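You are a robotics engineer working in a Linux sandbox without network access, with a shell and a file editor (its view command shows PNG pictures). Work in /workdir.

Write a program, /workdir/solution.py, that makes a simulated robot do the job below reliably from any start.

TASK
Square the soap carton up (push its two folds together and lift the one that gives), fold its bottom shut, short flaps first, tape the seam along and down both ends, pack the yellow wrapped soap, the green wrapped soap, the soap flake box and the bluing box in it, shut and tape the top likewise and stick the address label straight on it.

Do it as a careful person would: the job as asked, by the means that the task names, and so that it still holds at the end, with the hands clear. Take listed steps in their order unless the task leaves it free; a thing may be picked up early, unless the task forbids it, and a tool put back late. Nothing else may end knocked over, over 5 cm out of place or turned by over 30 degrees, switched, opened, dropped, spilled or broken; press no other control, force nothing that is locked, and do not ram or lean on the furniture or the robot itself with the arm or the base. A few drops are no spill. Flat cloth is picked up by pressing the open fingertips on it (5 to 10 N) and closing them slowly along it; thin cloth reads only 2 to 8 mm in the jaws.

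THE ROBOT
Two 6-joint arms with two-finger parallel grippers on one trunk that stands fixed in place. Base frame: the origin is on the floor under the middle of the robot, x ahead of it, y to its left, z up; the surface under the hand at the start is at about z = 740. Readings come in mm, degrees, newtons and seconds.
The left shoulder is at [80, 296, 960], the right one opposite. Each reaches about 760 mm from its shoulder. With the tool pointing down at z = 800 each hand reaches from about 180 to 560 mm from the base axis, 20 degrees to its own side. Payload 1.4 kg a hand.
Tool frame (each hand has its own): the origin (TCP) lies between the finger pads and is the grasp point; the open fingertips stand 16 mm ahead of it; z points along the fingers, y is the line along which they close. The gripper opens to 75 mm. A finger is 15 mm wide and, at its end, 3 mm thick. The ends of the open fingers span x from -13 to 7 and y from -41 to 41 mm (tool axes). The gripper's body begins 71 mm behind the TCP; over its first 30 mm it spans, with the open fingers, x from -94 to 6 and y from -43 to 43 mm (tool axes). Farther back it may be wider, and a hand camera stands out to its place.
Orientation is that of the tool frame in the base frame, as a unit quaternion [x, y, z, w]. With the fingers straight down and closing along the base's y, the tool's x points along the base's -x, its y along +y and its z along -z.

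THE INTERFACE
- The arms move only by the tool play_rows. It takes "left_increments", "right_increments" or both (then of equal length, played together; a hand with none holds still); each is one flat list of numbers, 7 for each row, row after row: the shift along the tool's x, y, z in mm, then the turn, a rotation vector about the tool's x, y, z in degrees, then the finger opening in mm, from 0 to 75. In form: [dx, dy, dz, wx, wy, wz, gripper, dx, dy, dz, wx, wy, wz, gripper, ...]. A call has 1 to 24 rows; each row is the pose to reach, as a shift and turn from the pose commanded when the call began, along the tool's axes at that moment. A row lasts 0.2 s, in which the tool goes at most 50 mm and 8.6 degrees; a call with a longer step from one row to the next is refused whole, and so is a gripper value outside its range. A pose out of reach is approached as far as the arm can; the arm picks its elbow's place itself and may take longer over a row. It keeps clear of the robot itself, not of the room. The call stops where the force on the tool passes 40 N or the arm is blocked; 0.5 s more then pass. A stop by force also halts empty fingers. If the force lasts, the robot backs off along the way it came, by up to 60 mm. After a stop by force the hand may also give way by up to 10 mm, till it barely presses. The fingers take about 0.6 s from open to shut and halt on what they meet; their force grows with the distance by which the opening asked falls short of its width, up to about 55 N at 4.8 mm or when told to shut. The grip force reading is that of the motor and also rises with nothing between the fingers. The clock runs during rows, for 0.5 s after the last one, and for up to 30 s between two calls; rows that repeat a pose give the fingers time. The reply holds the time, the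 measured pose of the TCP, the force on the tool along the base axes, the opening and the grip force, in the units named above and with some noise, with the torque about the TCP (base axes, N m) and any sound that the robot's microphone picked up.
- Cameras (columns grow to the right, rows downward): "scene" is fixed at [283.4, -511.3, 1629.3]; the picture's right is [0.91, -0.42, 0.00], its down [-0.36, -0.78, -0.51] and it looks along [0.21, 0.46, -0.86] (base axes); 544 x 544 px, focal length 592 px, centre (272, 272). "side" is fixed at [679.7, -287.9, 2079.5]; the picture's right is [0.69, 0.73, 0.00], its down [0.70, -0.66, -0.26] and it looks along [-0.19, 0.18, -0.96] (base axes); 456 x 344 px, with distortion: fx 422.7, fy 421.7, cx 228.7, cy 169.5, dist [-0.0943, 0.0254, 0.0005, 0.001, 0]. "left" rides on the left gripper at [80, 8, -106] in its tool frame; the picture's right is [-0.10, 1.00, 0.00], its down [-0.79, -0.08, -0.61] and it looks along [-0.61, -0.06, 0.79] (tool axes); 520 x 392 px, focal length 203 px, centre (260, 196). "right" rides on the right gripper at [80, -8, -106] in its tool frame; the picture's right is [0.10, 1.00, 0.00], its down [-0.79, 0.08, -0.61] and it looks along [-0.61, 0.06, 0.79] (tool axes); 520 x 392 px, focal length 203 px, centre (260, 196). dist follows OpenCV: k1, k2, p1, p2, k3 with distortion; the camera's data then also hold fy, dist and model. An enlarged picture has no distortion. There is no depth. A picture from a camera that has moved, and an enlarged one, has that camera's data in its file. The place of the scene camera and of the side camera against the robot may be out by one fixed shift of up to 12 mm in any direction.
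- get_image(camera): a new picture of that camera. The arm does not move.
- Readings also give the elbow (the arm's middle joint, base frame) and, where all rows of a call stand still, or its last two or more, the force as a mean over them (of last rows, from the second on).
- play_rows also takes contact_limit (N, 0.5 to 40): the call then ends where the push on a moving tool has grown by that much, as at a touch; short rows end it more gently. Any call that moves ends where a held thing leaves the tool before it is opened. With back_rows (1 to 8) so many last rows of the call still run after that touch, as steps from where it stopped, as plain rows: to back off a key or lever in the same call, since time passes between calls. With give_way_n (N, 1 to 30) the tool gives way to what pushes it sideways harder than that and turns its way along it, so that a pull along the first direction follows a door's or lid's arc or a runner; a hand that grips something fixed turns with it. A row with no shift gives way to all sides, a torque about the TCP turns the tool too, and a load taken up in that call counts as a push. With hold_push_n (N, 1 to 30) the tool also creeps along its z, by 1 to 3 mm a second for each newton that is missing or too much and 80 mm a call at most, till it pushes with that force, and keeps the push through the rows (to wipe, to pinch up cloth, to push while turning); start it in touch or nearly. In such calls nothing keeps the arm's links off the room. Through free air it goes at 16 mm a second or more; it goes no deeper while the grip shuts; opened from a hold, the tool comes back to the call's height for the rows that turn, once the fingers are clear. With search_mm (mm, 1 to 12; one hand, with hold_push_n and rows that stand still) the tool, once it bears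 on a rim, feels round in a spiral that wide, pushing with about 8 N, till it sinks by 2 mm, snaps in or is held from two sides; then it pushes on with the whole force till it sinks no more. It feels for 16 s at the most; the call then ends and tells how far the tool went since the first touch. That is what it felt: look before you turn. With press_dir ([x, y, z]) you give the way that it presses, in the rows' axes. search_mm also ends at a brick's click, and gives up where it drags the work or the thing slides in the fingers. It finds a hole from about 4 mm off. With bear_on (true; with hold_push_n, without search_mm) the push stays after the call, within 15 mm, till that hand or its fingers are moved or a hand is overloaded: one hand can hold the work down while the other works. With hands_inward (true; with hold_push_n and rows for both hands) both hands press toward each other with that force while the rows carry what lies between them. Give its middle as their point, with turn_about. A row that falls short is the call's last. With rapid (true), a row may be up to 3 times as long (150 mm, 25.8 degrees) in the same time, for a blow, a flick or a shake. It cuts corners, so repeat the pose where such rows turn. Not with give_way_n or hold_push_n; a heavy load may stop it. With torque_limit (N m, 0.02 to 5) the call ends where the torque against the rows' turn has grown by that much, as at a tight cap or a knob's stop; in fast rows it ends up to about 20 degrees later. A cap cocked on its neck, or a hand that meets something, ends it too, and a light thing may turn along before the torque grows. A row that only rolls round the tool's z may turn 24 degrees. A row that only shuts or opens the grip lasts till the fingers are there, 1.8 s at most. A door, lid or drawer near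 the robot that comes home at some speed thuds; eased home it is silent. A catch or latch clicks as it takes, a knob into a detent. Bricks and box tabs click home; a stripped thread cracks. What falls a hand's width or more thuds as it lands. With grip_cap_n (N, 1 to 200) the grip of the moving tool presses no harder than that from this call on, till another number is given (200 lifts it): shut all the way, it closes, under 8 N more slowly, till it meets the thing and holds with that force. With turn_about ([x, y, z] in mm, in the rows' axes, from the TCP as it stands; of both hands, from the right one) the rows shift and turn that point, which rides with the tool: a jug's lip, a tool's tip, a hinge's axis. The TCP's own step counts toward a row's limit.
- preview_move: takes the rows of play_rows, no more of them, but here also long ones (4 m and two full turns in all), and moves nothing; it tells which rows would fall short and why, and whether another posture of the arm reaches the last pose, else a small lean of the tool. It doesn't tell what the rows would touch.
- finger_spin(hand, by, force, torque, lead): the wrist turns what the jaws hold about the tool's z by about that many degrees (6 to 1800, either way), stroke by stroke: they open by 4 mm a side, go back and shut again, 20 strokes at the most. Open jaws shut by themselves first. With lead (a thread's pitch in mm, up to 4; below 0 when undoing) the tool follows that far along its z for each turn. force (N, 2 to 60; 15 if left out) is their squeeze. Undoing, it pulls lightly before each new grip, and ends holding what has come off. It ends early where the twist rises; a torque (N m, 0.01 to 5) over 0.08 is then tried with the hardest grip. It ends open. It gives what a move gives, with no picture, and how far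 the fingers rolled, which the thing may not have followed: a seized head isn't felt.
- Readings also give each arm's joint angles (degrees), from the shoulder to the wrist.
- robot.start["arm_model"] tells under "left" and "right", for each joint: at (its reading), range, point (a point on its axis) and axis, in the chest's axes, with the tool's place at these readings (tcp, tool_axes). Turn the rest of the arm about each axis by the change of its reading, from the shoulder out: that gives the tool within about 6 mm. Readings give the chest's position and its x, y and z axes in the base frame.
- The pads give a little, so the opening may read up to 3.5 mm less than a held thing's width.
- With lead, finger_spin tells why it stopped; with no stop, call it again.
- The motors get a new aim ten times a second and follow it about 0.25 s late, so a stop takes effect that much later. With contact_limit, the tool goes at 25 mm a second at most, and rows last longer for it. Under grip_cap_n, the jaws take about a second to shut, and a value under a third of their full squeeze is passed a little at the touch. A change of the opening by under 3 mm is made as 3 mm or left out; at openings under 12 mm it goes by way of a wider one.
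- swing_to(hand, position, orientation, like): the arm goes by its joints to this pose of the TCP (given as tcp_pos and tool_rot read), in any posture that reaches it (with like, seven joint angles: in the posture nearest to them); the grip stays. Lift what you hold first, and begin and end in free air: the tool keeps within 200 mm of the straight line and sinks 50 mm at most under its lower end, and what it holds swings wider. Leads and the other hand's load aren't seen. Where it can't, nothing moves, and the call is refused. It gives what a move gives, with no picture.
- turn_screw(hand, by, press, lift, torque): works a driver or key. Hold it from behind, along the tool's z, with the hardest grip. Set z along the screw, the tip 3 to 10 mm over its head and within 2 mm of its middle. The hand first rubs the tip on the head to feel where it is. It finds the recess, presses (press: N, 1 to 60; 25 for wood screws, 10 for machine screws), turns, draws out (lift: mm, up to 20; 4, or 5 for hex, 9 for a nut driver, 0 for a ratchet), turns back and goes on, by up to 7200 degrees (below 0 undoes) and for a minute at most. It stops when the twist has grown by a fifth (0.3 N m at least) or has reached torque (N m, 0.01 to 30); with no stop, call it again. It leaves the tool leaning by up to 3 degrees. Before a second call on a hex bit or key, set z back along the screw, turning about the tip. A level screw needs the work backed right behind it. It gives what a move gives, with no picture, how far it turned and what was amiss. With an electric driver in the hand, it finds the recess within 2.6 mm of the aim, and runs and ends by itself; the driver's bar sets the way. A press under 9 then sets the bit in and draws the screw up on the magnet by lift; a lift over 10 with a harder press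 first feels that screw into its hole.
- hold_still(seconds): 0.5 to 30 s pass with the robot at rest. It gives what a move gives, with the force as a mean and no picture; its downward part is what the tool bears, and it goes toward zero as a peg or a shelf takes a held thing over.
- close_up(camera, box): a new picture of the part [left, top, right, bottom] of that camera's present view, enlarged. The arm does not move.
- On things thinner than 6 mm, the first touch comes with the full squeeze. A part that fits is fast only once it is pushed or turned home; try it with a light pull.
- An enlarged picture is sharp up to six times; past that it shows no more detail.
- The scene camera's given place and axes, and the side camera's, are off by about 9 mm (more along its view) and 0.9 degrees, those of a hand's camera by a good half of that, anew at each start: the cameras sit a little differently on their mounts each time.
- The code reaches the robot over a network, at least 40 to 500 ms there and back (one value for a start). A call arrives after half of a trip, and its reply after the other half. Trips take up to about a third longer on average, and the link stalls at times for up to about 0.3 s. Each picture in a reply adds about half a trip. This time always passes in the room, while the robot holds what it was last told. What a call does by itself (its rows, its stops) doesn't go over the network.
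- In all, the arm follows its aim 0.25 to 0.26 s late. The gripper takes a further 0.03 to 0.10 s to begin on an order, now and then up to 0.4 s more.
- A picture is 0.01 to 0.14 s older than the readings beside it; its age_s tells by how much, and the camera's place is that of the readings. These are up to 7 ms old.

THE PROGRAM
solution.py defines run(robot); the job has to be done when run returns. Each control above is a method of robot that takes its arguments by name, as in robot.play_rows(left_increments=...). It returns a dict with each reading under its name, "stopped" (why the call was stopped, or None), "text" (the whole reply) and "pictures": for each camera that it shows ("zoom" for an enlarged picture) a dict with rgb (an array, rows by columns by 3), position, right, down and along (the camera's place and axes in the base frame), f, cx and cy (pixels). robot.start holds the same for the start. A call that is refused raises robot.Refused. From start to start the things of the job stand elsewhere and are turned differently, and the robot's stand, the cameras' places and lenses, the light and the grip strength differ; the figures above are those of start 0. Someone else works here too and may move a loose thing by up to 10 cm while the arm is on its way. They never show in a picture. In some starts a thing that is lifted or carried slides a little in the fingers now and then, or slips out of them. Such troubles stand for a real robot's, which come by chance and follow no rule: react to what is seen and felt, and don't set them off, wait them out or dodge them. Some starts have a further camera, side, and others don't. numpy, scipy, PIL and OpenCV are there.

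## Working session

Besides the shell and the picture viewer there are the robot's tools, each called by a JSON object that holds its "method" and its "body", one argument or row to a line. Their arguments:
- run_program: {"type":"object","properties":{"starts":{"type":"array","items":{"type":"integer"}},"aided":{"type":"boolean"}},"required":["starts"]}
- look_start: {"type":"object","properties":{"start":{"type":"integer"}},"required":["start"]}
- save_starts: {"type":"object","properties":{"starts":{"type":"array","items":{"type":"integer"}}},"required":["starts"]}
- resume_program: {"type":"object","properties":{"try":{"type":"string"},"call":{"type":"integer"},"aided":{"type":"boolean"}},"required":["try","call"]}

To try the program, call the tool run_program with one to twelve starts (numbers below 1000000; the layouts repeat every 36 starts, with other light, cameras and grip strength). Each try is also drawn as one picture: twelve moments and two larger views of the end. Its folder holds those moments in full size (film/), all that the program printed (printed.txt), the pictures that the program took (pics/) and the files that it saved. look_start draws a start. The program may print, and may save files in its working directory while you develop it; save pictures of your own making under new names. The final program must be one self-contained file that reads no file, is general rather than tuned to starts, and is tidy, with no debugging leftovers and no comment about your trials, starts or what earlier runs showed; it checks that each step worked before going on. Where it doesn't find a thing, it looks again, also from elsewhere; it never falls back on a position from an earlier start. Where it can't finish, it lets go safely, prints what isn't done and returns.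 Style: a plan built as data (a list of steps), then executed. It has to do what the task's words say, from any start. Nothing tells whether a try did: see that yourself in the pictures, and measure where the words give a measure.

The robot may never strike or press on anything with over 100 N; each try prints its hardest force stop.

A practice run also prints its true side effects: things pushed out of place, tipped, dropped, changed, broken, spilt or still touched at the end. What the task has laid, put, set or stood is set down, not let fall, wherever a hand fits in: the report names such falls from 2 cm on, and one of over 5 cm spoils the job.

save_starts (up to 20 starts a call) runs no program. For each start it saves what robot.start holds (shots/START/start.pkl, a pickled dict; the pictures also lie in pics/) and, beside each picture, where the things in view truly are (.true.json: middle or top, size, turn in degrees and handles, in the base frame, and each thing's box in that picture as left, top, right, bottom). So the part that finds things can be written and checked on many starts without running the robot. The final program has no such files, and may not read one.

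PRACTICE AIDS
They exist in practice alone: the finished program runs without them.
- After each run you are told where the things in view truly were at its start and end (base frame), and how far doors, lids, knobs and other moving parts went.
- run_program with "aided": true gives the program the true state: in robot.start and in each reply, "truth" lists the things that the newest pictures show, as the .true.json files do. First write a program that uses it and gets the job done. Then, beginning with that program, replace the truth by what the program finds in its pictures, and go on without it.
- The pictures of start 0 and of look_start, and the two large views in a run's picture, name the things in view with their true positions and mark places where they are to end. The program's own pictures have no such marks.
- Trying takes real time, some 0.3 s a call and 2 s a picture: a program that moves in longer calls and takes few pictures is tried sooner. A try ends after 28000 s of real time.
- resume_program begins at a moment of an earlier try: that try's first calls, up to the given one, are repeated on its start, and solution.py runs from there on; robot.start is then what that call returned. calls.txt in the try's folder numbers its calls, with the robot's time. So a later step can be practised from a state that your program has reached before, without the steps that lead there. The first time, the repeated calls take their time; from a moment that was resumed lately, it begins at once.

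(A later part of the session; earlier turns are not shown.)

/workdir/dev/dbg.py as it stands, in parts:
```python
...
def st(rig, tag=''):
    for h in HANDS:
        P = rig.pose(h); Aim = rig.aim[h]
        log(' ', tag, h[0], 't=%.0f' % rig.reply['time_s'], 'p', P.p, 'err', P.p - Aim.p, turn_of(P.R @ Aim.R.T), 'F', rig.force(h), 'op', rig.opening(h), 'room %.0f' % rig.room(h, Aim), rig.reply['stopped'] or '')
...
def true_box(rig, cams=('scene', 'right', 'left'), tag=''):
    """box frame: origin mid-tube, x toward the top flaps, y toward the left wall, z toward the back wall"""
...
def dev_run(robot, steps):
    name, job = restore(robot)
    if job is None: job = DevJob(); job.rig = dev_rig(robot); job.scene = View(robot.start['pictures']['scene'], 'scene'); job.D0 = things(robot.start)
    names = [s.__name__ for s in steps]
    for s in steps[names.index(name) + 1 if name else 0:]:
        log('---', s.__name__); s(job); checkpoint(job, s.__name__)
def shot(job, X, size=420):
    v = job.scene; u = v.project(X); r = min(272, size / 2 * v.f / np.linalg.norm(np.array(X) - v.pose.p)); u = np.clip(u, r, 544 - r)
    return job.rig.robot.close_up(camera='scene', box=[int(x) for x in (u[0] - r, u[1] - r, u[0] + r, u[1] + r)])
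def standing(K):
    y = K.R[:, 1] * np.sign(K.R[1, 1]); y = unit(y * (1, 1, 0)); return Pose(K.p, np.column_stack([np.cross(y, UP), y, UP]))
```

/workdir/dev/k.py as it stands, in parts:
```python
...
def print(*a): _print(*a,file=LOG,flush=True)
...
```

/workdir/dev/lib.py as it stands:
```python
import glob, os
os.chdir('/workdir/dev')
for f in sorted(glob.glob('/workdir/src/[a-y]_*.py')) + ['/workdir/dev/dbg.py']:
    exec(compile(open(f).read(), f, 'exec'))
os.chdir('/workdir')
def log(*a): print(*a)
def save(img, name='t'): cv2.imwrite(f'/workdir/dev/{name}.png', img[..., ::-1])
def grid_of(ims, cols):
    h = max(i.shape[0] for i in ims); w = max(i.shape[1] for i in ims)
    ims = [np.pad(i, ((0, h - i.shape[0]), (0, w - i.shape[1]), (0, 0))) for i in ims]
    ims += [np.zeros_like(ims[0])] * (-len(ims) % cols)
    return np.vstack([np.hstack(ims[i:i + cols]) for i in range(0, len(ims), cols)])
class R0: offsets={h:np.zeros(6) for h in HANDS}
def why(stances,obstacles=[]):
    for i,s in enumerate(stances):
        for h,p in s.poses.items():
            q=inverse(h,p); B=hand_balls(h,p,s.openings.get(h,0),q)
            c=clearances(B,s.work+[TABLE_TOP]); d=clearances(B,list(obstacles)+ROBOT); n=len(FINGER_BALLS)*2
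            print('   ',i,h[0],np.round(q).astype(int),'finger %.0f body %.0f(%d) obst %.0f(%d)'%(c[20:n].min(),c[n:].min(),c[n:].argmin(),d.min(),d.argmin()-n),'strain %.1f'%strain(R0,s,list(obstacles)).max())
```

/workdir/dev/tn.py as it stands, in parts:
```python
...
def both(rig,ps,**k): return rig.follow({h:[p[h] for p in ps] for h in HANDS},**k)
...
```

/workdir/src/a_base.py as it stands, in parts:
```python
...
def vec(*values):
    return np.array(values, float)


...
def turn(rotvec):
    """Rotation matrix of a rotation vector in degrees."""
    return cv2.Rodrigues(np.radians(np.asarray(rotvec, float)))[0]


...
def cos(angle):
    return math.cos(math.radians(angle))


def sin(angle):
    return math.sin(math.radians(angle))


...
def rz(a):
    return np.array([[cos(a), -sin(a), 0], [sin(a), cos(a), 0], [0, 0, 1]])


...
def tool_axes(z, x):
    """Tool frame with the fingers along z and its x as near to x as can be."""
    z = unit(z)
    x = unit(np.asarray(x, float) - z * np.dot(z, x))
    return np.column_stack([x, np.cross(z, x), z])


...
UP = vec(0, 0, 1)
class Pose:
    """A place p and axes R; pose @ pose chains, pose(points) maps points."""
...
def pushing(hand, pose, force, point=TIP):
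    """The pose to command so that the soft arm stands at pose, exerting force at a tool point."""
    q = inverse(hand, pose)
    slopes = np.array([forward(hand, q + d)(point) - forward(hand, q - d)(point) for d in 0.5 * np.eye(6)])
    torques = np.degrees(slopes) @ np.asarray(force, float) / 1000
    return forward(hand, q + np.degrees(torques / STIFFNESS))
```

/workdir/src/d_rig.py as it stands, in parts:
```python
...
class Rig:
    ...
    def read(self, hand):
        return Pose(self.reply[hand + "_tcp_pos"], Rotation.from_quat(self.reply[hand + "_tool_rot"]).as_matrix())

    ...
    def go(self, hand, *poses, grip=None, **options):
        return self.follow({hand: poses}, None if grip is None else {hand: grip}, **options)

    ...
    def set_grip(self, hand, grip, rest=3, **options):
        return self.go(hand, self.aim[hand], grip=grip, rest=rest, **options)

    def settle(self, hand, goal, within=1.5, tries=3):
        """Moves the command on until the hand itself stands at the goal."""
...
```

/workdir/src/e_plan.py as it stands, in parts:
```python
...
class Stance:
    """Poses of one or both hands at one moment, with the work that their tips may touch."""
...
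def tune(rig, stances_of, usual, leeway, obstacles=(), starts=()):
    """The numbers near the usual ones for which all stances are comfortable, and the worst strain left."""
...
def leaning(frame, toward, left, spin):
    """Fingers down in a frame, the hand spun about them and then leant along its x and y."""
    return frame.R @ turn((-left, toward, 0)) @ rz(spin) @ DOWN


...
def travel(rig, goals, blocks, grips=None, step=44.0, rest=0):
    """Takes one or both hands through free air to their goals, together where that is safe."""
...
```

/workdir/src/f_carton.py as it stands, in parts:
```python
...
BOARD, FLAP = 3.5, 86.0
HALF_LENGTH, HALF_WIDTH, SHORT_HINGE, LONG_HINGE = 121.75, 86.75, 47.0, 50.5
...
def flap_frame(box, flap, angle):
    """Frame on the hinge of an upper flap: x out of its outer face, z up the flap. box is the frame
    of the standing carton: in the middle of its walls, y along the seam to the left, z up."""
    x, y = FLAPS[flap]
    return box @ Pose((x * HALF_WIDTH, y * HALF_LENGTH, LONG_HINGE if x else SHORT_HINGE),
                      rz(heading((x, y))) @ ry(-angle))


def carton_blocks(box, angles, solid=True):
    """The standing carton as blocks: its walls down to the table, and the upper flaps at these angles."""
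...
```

View /workdir/dev/t.png

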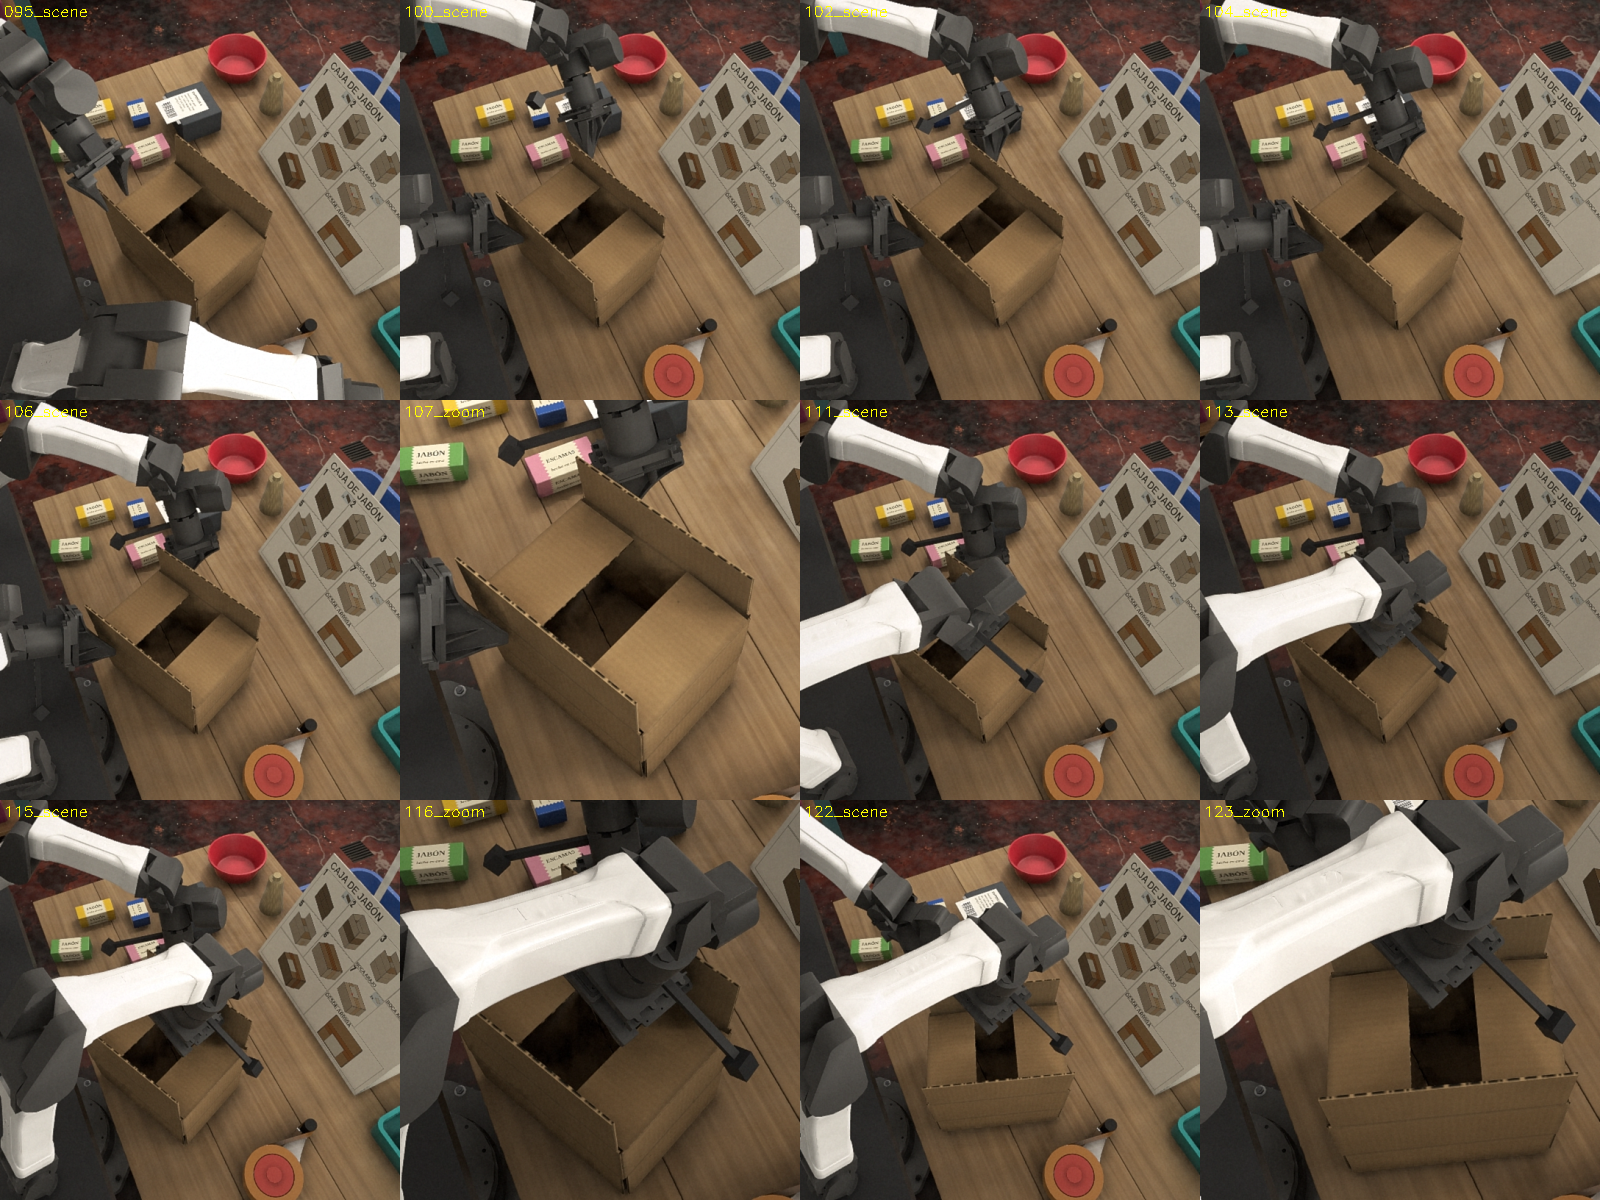

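```bash
cd /workdir
cat > dev/fl2.py <<'EOF'
def flap_grip(box,flap,a,x,back=0):
    tilt,r,along=x; F=flap_frame(box,flap,a); side=box.R[:,1]
    R=tool_axes(-side*cos(tilt)-F.R[:,2]*sin(tilt),-F.R[:,2])
    return Pose(F((0,0,r))+along*side-back*R[:,2],R)
def grip_plan(rig,box,flap,others,obstacles=()):
    f=lambda x:[Stance({'left':flap_grip(box,flap,a,x,b)},carton_blocks(box,others),{'left':o}) for a,b,o in ((0,45,30),(0,0,30),(35,0,4),(70,0,4),(42,45,30))]
    x,w=tune(rig,f,[20,62,96],[15,3,2],obstacles); log('grip',flap,x,round(w,1))
    if rig is R0X: why(f(x))
    return lambda a,b=0: flap_grip(box,flap,a,x,b)
R0X=None
def crease_long(job,box,flap,angles):
    rig=job.rig; others={f:a for f,a in angles.items() if f!=flap}; P=grip_plan(rig,box,flap,others)
    travel(rig,{'left':P(0,50)},carton_blocks(box,angles),{'left':32})
    rig.go('left',P(0),step=15,rest=1); rig.settle('left',P(0),tries=1); rig.go('left',P(0),grip=0,rest=3); st(rig,'grip')
    axis=flap_frame(box,flap,0).R[:,1]
    def wound(a,M): 
        p=pushing('left',P(a),-3.5*UP); return Pose(p.p,turn(-axis*M)@p.R)
    rig.go('left',wound(0,0),*[wound(a,3) for a in np.linspace(7,35,5)],step=15,spin=7,rest=1); true_box(rig,tag=35)
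    rig.go('left',*[wound(a,3) for a in np.linspace(42,72,5)],step=15,spin=7,rest=2); K,D=true_box(rig,tag=72); st(rig); shot(job,K.p+vec(0,60,60),300)
    rig.reply=rig.robot.hold_still(seconds=3)
    rig.go('left',P(60),P(45),step=15,spin=8); rig.set_grip('left',25,rest=2); rig.go('left',P(45,50),step=20); K,D=true_box(rig,tag='free'); return standing(K)
def straddle(box,x,height,opening=0):
    R=leaning(box,0,x[1],-90); return Pose(box((0,x[0],LONG_HINGE+BOARD/2+height))-R@vec(-5,0,15),R)
def press_long(job,box):
    rig=job.rig
    f=lambda x:[Stance({'left':straddle(box,x,h)},carton_blocks(box,dict(far=a,near=a)) if a==90 else [],{'left':o}) for h,a,o in ((85,45,75),(0,90,45))]
    x,w=tune(rig,f,[92,38],[5,10]); log('straddle',x,w); job.sx=x
    travel(rig,{'left':straddle(box,x,85)},carton_blocks(box,dict(far=45,near=45)),{'left':75})
    rig.go('left',straddle(box,x,55),pushing('left',straddle(box,x,30),-4*UP),step=15,rest=1); true_box(rig,tag='half')
    rig.go('left',pushing('left',straddle(box,x,0),-12*UP),grip=55,step=10,rest=3); K,D=true_box(rig,tag='pressed'); st(rig); shot(job,K.p+vec(0,0,60),350); job.box=standing(K)
EOF
cat > dev/e27.py <<'EOF'
def s_move(job): pass
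def s_long(job):
    K,D=true_box(job.rig); box=crease_long(job,standing(K),'far',dict(far=0,near=0,left=88,right=88))
    job.box=crease_long(job,box,'near',dict(far=43,near=0,left=88,right=88))
def s_press(job): press_long(job,job.box)
def run(robot): dev_run(robot,[s_move,s_long,s_press])
EOF
cat > dev/o3.py <<'EOF'
exec(open('/workdir/dev/lib.py').read()); exec(open('/workdir/dev/fl2.py').read()); R0X=R0
for c in ((400,-170,876.5),(400,-270,876.5),(400,-270,792.25),(400,-100,792.25)):
    box=Pose(c,rz(20)); print(c)
    grip_plan(R0,box,'far',dict(near=0,left=88,right=88)); grip_plan(R0,box,'near',dict(far=43,left=88,right=88))
EOF
python3 dev/o3.py
```

```text
(400, -170, 876.5)
grip far [14.6 61.5 96. ] 0.0
    0 l [ 28  10 119 -20  49 -13] finger 84 body 119(9) obst 167(32) strain 0.0
    1 l [ 32  18 113 -22  53 -11] finger 62 body 84(9) obst 160(32) strain 0.0
    2 l [ 43  13 128 -39  72 -40] finger 45 body 56(0) obst 160(30) strain 0.0
    3 l [ 51  24 139 -68  85 -71] finger 9 body 21(0) obst 98(24) strain 0.0
    4 l [ 42   4 140 -43  73 -46] finger 55 body 72(0) obst 122(31) strain 0.0
grip near [ 3.8 61.6 96.2] 0.3
    0 l [ 54  -3 150 -53  74  -1] finger 73 body 107(10) obst 59(16) strain 0.0
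    1 l [ 56   7 141 -53  76  -1] finger 57 body 74(11) obst 69(16) strain 0.0
    2 l [ 45  15 137 -58  63  33] finger 39 body 44(5) obst 64(16) strain 0.0
    3 l [ 39  30 134 -73  55  69] finger 8 body 32(8) obst 65(16) strain 0.3
    4 l [ 39  10 146 -63  57  40] finger 47 body 83(5) obst 56(16) strain 0.0
(400, -270, 876.5)
grip far [14.6 61.5 96. ] 0.0
    0 l [ 40  22 105 -20  61  -8] finger 84 body 119(9) obst 157(32) strain 0.0
    1 l [ 43  30  96 -19  63  -7] finger 62 body 84(9) obst 151(32) strain 0.0
    2 l [ 53  27 109 -34  81 -38] finger 45 body 56(0) obst 154(32) strain 0.0
    3 l [ 60  36 117 -58  93 -70] finger 9 body 21(0) obst 101(24) strain 0.0
    4 l [ 54  19 122 -40  84 -44] finger 55 body 72(0) obst 160(32) strain 0.0
grip near [ 3.8 61.6 96.2] 0.3
    0 l [ 64  14 130 -51  84   0] finger 73 body 107(10) obst 59(16) strain 0.0
    1 l [ 65  23 119 -48  85   0] finger 57 body 74(11) obst 69(16) strain 0.0
    2 l [ 55  28 117 -52  73  34] finger 39 body 44(5) obst 64(16) strain 0.0
    3 l [ 49  39 116 -63  66  69] finger 8 body 32(8) obst 65(16) strain 0.3
    4 l [ 51  22 128 -58  69  41] finger 47 body 83(5) obst 56(16) strain 0.0
(400, -270, 792.25)
grip far [14.6 61.5 96. ] 0.0
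    0 l [ 40  31 113 -38  61  -8] finger 84 body 102(16) obst 151(32) strain 0.0
    1 l [ 43  39 102 -35  63  -7] finger 62 body 84(9) obst 147(32) strain 0.0
    2 l [ 53  39 113 -50  81 -38] finger 45 body 56(0) obst 121(24) strain 0.0
    3 l [ 60  51 116 -72  93 -70] finger 9 body 21(0) obst 36(24) strain 0.0
    4 l [ 54  33 127 -59  84 -44] finger 55 body 72(0) obst 97(24) strain 0.0
grip near [ 3.8 61.5 96.2] 0.9
    0 l [ 64  30 134 -71  84   0] finger 73 body 69(16) obst 38(16) strain 0.0
    1 l [ 65  37 123 -65  85   0] finger 57 body 66(16) obst 53(16) strain 0.0
    2 l [ 55  42 119 -68  73  34] finger 39 body 44(5) obst 43(16) strain 0.0
    3 l [ 49  55 113 -77  66  69] finger 8 body 32(8) obst 37(16) strain 0.9
    4 l [ 51  39 130 -76  69  41] finger 47 body 72(16) obst 28(16) strain 0.0
(400, -100, 792.25)
grip far [ 35.1  45.4 100. ] 9.4
    0 l [ 22  15 116   5  53 -32] finger 87 body 127(9) obst 164(32) strain 0.0
    1 l [ 26  23 113  -1  56 -29] finger 54 body 87(9) obst 158(32) strain 0.0
    2 l [ 39  17 136 -34  82 -45] finger 38 body 49(0) obst 140(30) strain 0.0
    3 l [ 50  38 145 -82 103 -71] finger 7 body 3(0) obst 32(24) strain 9.4
    4 l [ 41   7 148 -40  87 -49] finger 34 body 40(0) obst 97(31) strain 0.0
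grip near [ 17.1  61.6 105.4] 9.6
    0 l [ 44  -8 160 -43  65  -8] finger 90 body 110(16) obst 32(16) strain 9.6
    1 l [ 48   5 153 -50  69  -7] finger 63 body 91(11) obst 45(16) strain 0.0
    2 l [ 33  19 144 -53  44  22] finger 38 body 41(5) obst 52(16) strain 0.0
    3 l [ 25  43 135 -77  30  61] finger 4 body 24(2) obst 57(16) strain 7.3
    4 l [ 24  16 148 -51  34  24] finger 42 body 78(5) obst 47(16) strain 0.0
```

```bash
cd /workdir && ls src dev && wc -l src/* dev/fl2.py dev/e27.py dev/dbg.py
```

```text
dev:
007_start0.free
007_start0.trk
007_start21.free
007_start21.trk
ba.py
ba2.py
ba3.py
c1.py
cal
ck
dbg.py
e1.py
e10.py
e11.py
e12.py
e13.py
e14.py
e15.py
e16.py
e17.py
e18.py
e19.py
e2.py
e20.py
e21.py
e22.py
e23.py
e24.py
e25.py
e26.py
e27.py
e3.py
e4.py
e5.py
e6.py
e7.py
e8.py
e9.py
f1.py
fl.py
fl2.py
g1.py
g2.py
g3.py
g4.py
g5.py
g6.py
k.py
k2.py
k3.py
k4.py
k5.py
kin.py
lib.py
lib0.py
log.txt
m0.png
m1.png
m2.png
map.py
mont.py
o1.py
o2.py
o3.py
p1.py
p2.py
p3.py
sq.py
t.png
t2.png
tile.py
tips.py
tn.py
truth.py

src:
a_base.py
b_shape.py
c_calib.py
d_rig.py
e_plan.py
f_carton.py
g_gun.py
  164 src/a_base.py
   53 src/b_shape.py
  234 src/c_calib.py
  157 src/d_rig.py
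  174 src/e_plan.py
   52 src/f_carton.py
   20 src/g_gun.py
   30 dev/fl2.py
    6 dev/e27.py
  124 dev/dbg.py
 1014 total
```

```bash
cd /workdir && cat src/a_base.py src/b_shape.py
```

```text
import functools
import math

import cv2
import numpy as np
from scipy.spatial.distance import cdist
from scipy.spatial.transform import Rotation

HANDS = ("left", "right")
OTHER = {"left": "right", "right": "left"}
TABLE = 740.0


# ---------------------------------------------------------------- geometry

def vec(*values):
    return np.array(values, float)


def unit(v):
    return np.asarray(v, float) / np.linalg.norm(v)


def turn(rotvec):
    """Rotation matrix of a rotation vector in degrees."""
    return cv2.Rodrigues(np.radians(np.asarray(rotvec, float)))[0]


def turn_of(matrix):
    return np.degrees(Rotation.from_matrix(matrix).as_rotvec())


def cos(angle):
    return math.cos(math.radians(angle))


def sin(angle):
    return math.sin(math.radians(angle))


def rx(a):
    return np.array([[1, 0, 0], [0, cos(a), -sin(a)], [0, sin(a), cos(a)]])


def ry(a):
    return np.array([[cos(a), 0, sin(a)], [0, 1, 0], [-sin(a), 0, cos(a)]])


def rz(a):
    return np.array([[cos(a), -sin(a), 0], [sin(a), cos(a), 0], [0, 0, 1]])


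def heading(v):
    return math.degrees(math.atan2(v[1], v[0]))


def wrap(angle, period=360.0):
    return (angle + period / 2) % period - period / 2


def tool_axes(z, x):
    """Tool frame with the fingers along z and its x as near to x as can be."""
    z = unit(z)
    x = unit(np.asarray(x, float) - z * np.dot(z, x))
    return np.column_stack([x, np.cross(z, x), z])


DOWN = ry(180)
UP = vec(0, 0, 1)


class Pose:
    """A place p and axes R; pose @ pose chains, pose(points) maps points."""

    def __init__(self, p=(0, 0, 0), R=np.eye(3)):
        self.p, self.R = np.array(p, float), np.array(R, float)

    def __matmul__(self, other):
        return Pose(self(other.p), self.R @ other.R)

    def __call__(self, points):
        return np.asarray(points, float) @ self.R.T + self.p

    def inv(self):
        return Pose(-self.R.T @ self.p, self.R.T)

    def shifted(self, shift):
        return Pose(self.p + shift, self.R)

    def towards(self, other, share):
        twist = turn_of(self.R.T @ other.R)
        return Pose(self.p + share * (other.p - self.p), self.R @ turn(share * twist))

    def gap(self, other):
        return np.linalg.norm(other.p - self.p), np.linalg.norm(turn_of(self.R.T @ other.R))


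# ---------------------------------------------------------------- the arms

SIDE = {"left": -1, "right": 1}
SAFE_RANGE = np.array([[-100, 120], [-60, 110], [32, 168], [-86, 86], [5, 175], [-116, 116.0]])
UPPER_ARM, FOREARM, WRIST = vec(0, 0, 264), vec(-60, 0, 245), vec(0, 0, 73.9)
WRIST_TO_TCP = vec(44, 0, 166.4)


def arm_base(hand):
    return vec(60, -300 * SIDE[hand], 960)


def arm_frames(hand, q):
    """Frames of upper arm, forearm, wrist link and tool for six joint angles."""
    s = SIDE[hand]
    upper = Pose(arm_base(hand), rz(s * q[0])) @ Pose((20, 0, 0), ry(q[1]))
    fore = upper @ Pose(UPPER_ARM, ry(q[2]))
    wrist = fore @ Pose(FOREARM, ry(q[3]))
    tool = wrist @ Pose(WRIST, rx(s * (q[4] - 90)) @ rz(s * q[5])) @ Pose(WRIST_TO_TCP)
    return upper, fore, wrist, tool


def forward(hand, q):
    return arm_frames(hand, q)[-1]


def inverse(hand, pose):
    """Joint angles for a tool pose; too far away, the elbow angle comes out too small."""
    s = SIDE[hand]
    centre = pose(-WRIST_TO_TCP) - arm_base(hand)
    yaw = heading(centre)
    local = rz(-yaw) @ pose.R
    lean = math.degrees(math.asin(min(1, max(-1, -local[1, 2]))))
    pitch = wrap(heading(local[[2, 0], 2]) - 135) + 135
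    roll = heading(((ry(pitch) @ rx(lean)).T @ local)[:, 0])
    out = math.hypot(centre[0], centre[1]) - 20 - WRIST[2] * sin(pitch)
    up = centre[2] - WRIST[2] * cos(pitch)
    a, b = UPPER_ARM[2], math.hypot(FOREARM[0], FOREARM[2])
    bend_cos = (out ** 2 + up ** 2 - a * a - b * b) / (2 * a * b)
    bend = math.degrees(math.acos(min(1, max(-1, bend_cos))))
    shoulder = heading((up, out)) - heading((a + b * cos(bend), b * sin(bend)))
    elbow = bend + heading((FOREARM[2], -FOREARM[0])) - 100 * max(0.0, bend_cos - 1)
    return vec(s * yaw, shoulder, elbow, pitch - shoulder - elbow, 90 + s * lean, s * roll)


def sag(q):
    """How far the joints give under the arm's own weight, beyond their readings."""
    pitch = q[1] + q[2] + q[3]
    hang = 0.9 * sin(pitch) * cos(q[4] - 90) + 0.5 * sin(pitch) - 0.22 * cos(pitch)
    lean = 0.5 * cos(pitch) * -sin(q[4] - 90)
    fore = 3.2 * sin(q[1] + q[2] - 14) + hang
    upper = 8.0 * sin(q[1]) + fore
    return vec(0, 0.04 * upper, 0.04 * fore, 0.45 * hang + 0.14 * np.tanh(hang / 0.05),
               0.45 * lean + 0.14 * np.tanh(lean / 0.05), 0)


FRICTION = vec(0.22, 0.52, 0.55, 0.38, 0.45, 0.42)
STIFFNESS = vec(80, 80, 80, 10, 10, 10)
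TIP = vec(0, 0, 15)


def pushing(hand, pose, force, point=TIP):
    """The pose to command so that the soft arm stands at pose, exerting force at a tool point."""
    q = inverse(hand, pose)
    slopes = np.array([forward(hand, q + d)(point) - forward(hand, q - d)(point) for d in 0.5 * np.eye(6)])
    torques = np.degrees(slopes) @ np.asarray(force, float) / 1000
    return forward(hand, q + np.degrees(torques / STIFFNESS))

# ---------------------------------------------------------------- shapes and clearance

class Block:
    """A block: the pose of its middle and its size along that pose's axes."""

    def __init__(self, pose, size):
        self.pose, self.size = pose, np.array(size, float)

    def corners(self):
        return self.pose(self.size / 2 * np.array([(x, y, z) for x in (-1, 1) for y in (-1, 1) for z in (-1, 1)]))


FINGER_SECTIONS = ((12.5, 3, -9), (5, 4, -16), (-4, 6, -25), (-14, 8, -34), (-25, 13, -45), (-38, 19, -60), (-54, 26, -94))
FINGER_BALLS = np.array([[x, thick - r, z, r] for z, thick, back in FINGER_SECTIONS for r in [max(3.5, thick / 2)]
                         for x in np.linspace(8 - r, back + r, 2 + int((8 - back) / (2 * r + 12)))])
BODY_BALLS = np.array([[x, y, -75, 14] for x in (-80, -55, -30, -5) for y in (-30, 0, 30)]
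                      + [[-44, 0, z, 31] for z in (-105, -135, -170)]
                      + [[-80, 0, -100, 15], [88, 0, -121, 19]] + [[x, 0, -122, 6] for x in range(0, 70, 11)], float)
WRIST_BALLS = np.array([[0, 0, 0, 38], [0, 0, 40, 34], [-50, 0, 74, 34], [0, 0, 74, 34]], float)
ARM_BALLS = np.array([[-60, 0, z, 36] for z in (60, 110, 160, 205)] + [[0, 0, 0, 48]], float)


def placed(pose, balls):
    return np.column_stack([pose(balls[:, :3]), balls[:, 3]])


@functools.lru_cache(maxsize=None)
def gripper_balls(opening):
    finger = FINGER_BALLS + (0, opening / 2, 0, 0)
    return np.vstack([np.stack([finger, finger * (1, -1, 1, 1)], 1).reshape(-1, 4), BODY_BALLS])


def hand_balls(hand, pose, opening, q):
    """Balls (centre, radius) that cover fingers, gripper, camera and forearm; the fingertips come first."""
    _, fore, wrist, _ = arm_frames(hand, q)
    return np.vstack([placed(pose, gripper_balls(opening)), placed(wrist, WRIST_BALLS), placed(fore, ARM_BALLS)])


def clearances(balls, blocks):
    """For each ball, its distance from the nearest of the blocks."""
    places, axes, sizes = (np.array(v) for v in zip(*[(b.pose.p, b.pose.R, b.size) for b in blocks]))
    excess = np.abs((balls[:, :3] - places[:, None]) @ axes) - sizes[:, None] / 2
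    return (np.sqrt((np.maximum(excess, 0) ** 2).sum(2)) + np.minimum(excess.max(2), 0)).min(0) - balls[:, 3]


def balls_apart(a, b):
    return (cdist(a[:, :3], b[:, :3]) - b[:, 3]).min(1) - a[:, 3]


ROBOT = [Block(Pose((45, 0, 825)), (250, 880, 66)), Block(Pose((-30, 0, 1200)), (70, 70, 700)),
         Block(Pose((65, 300, 930)), (100, 100, 150)), Block(Pose((65, -300, 930)), (100, 100, 150))]
TABLE_TOP = Block(Pose((600, 0, TABLE - 50)), (800, 2000, 100))
```

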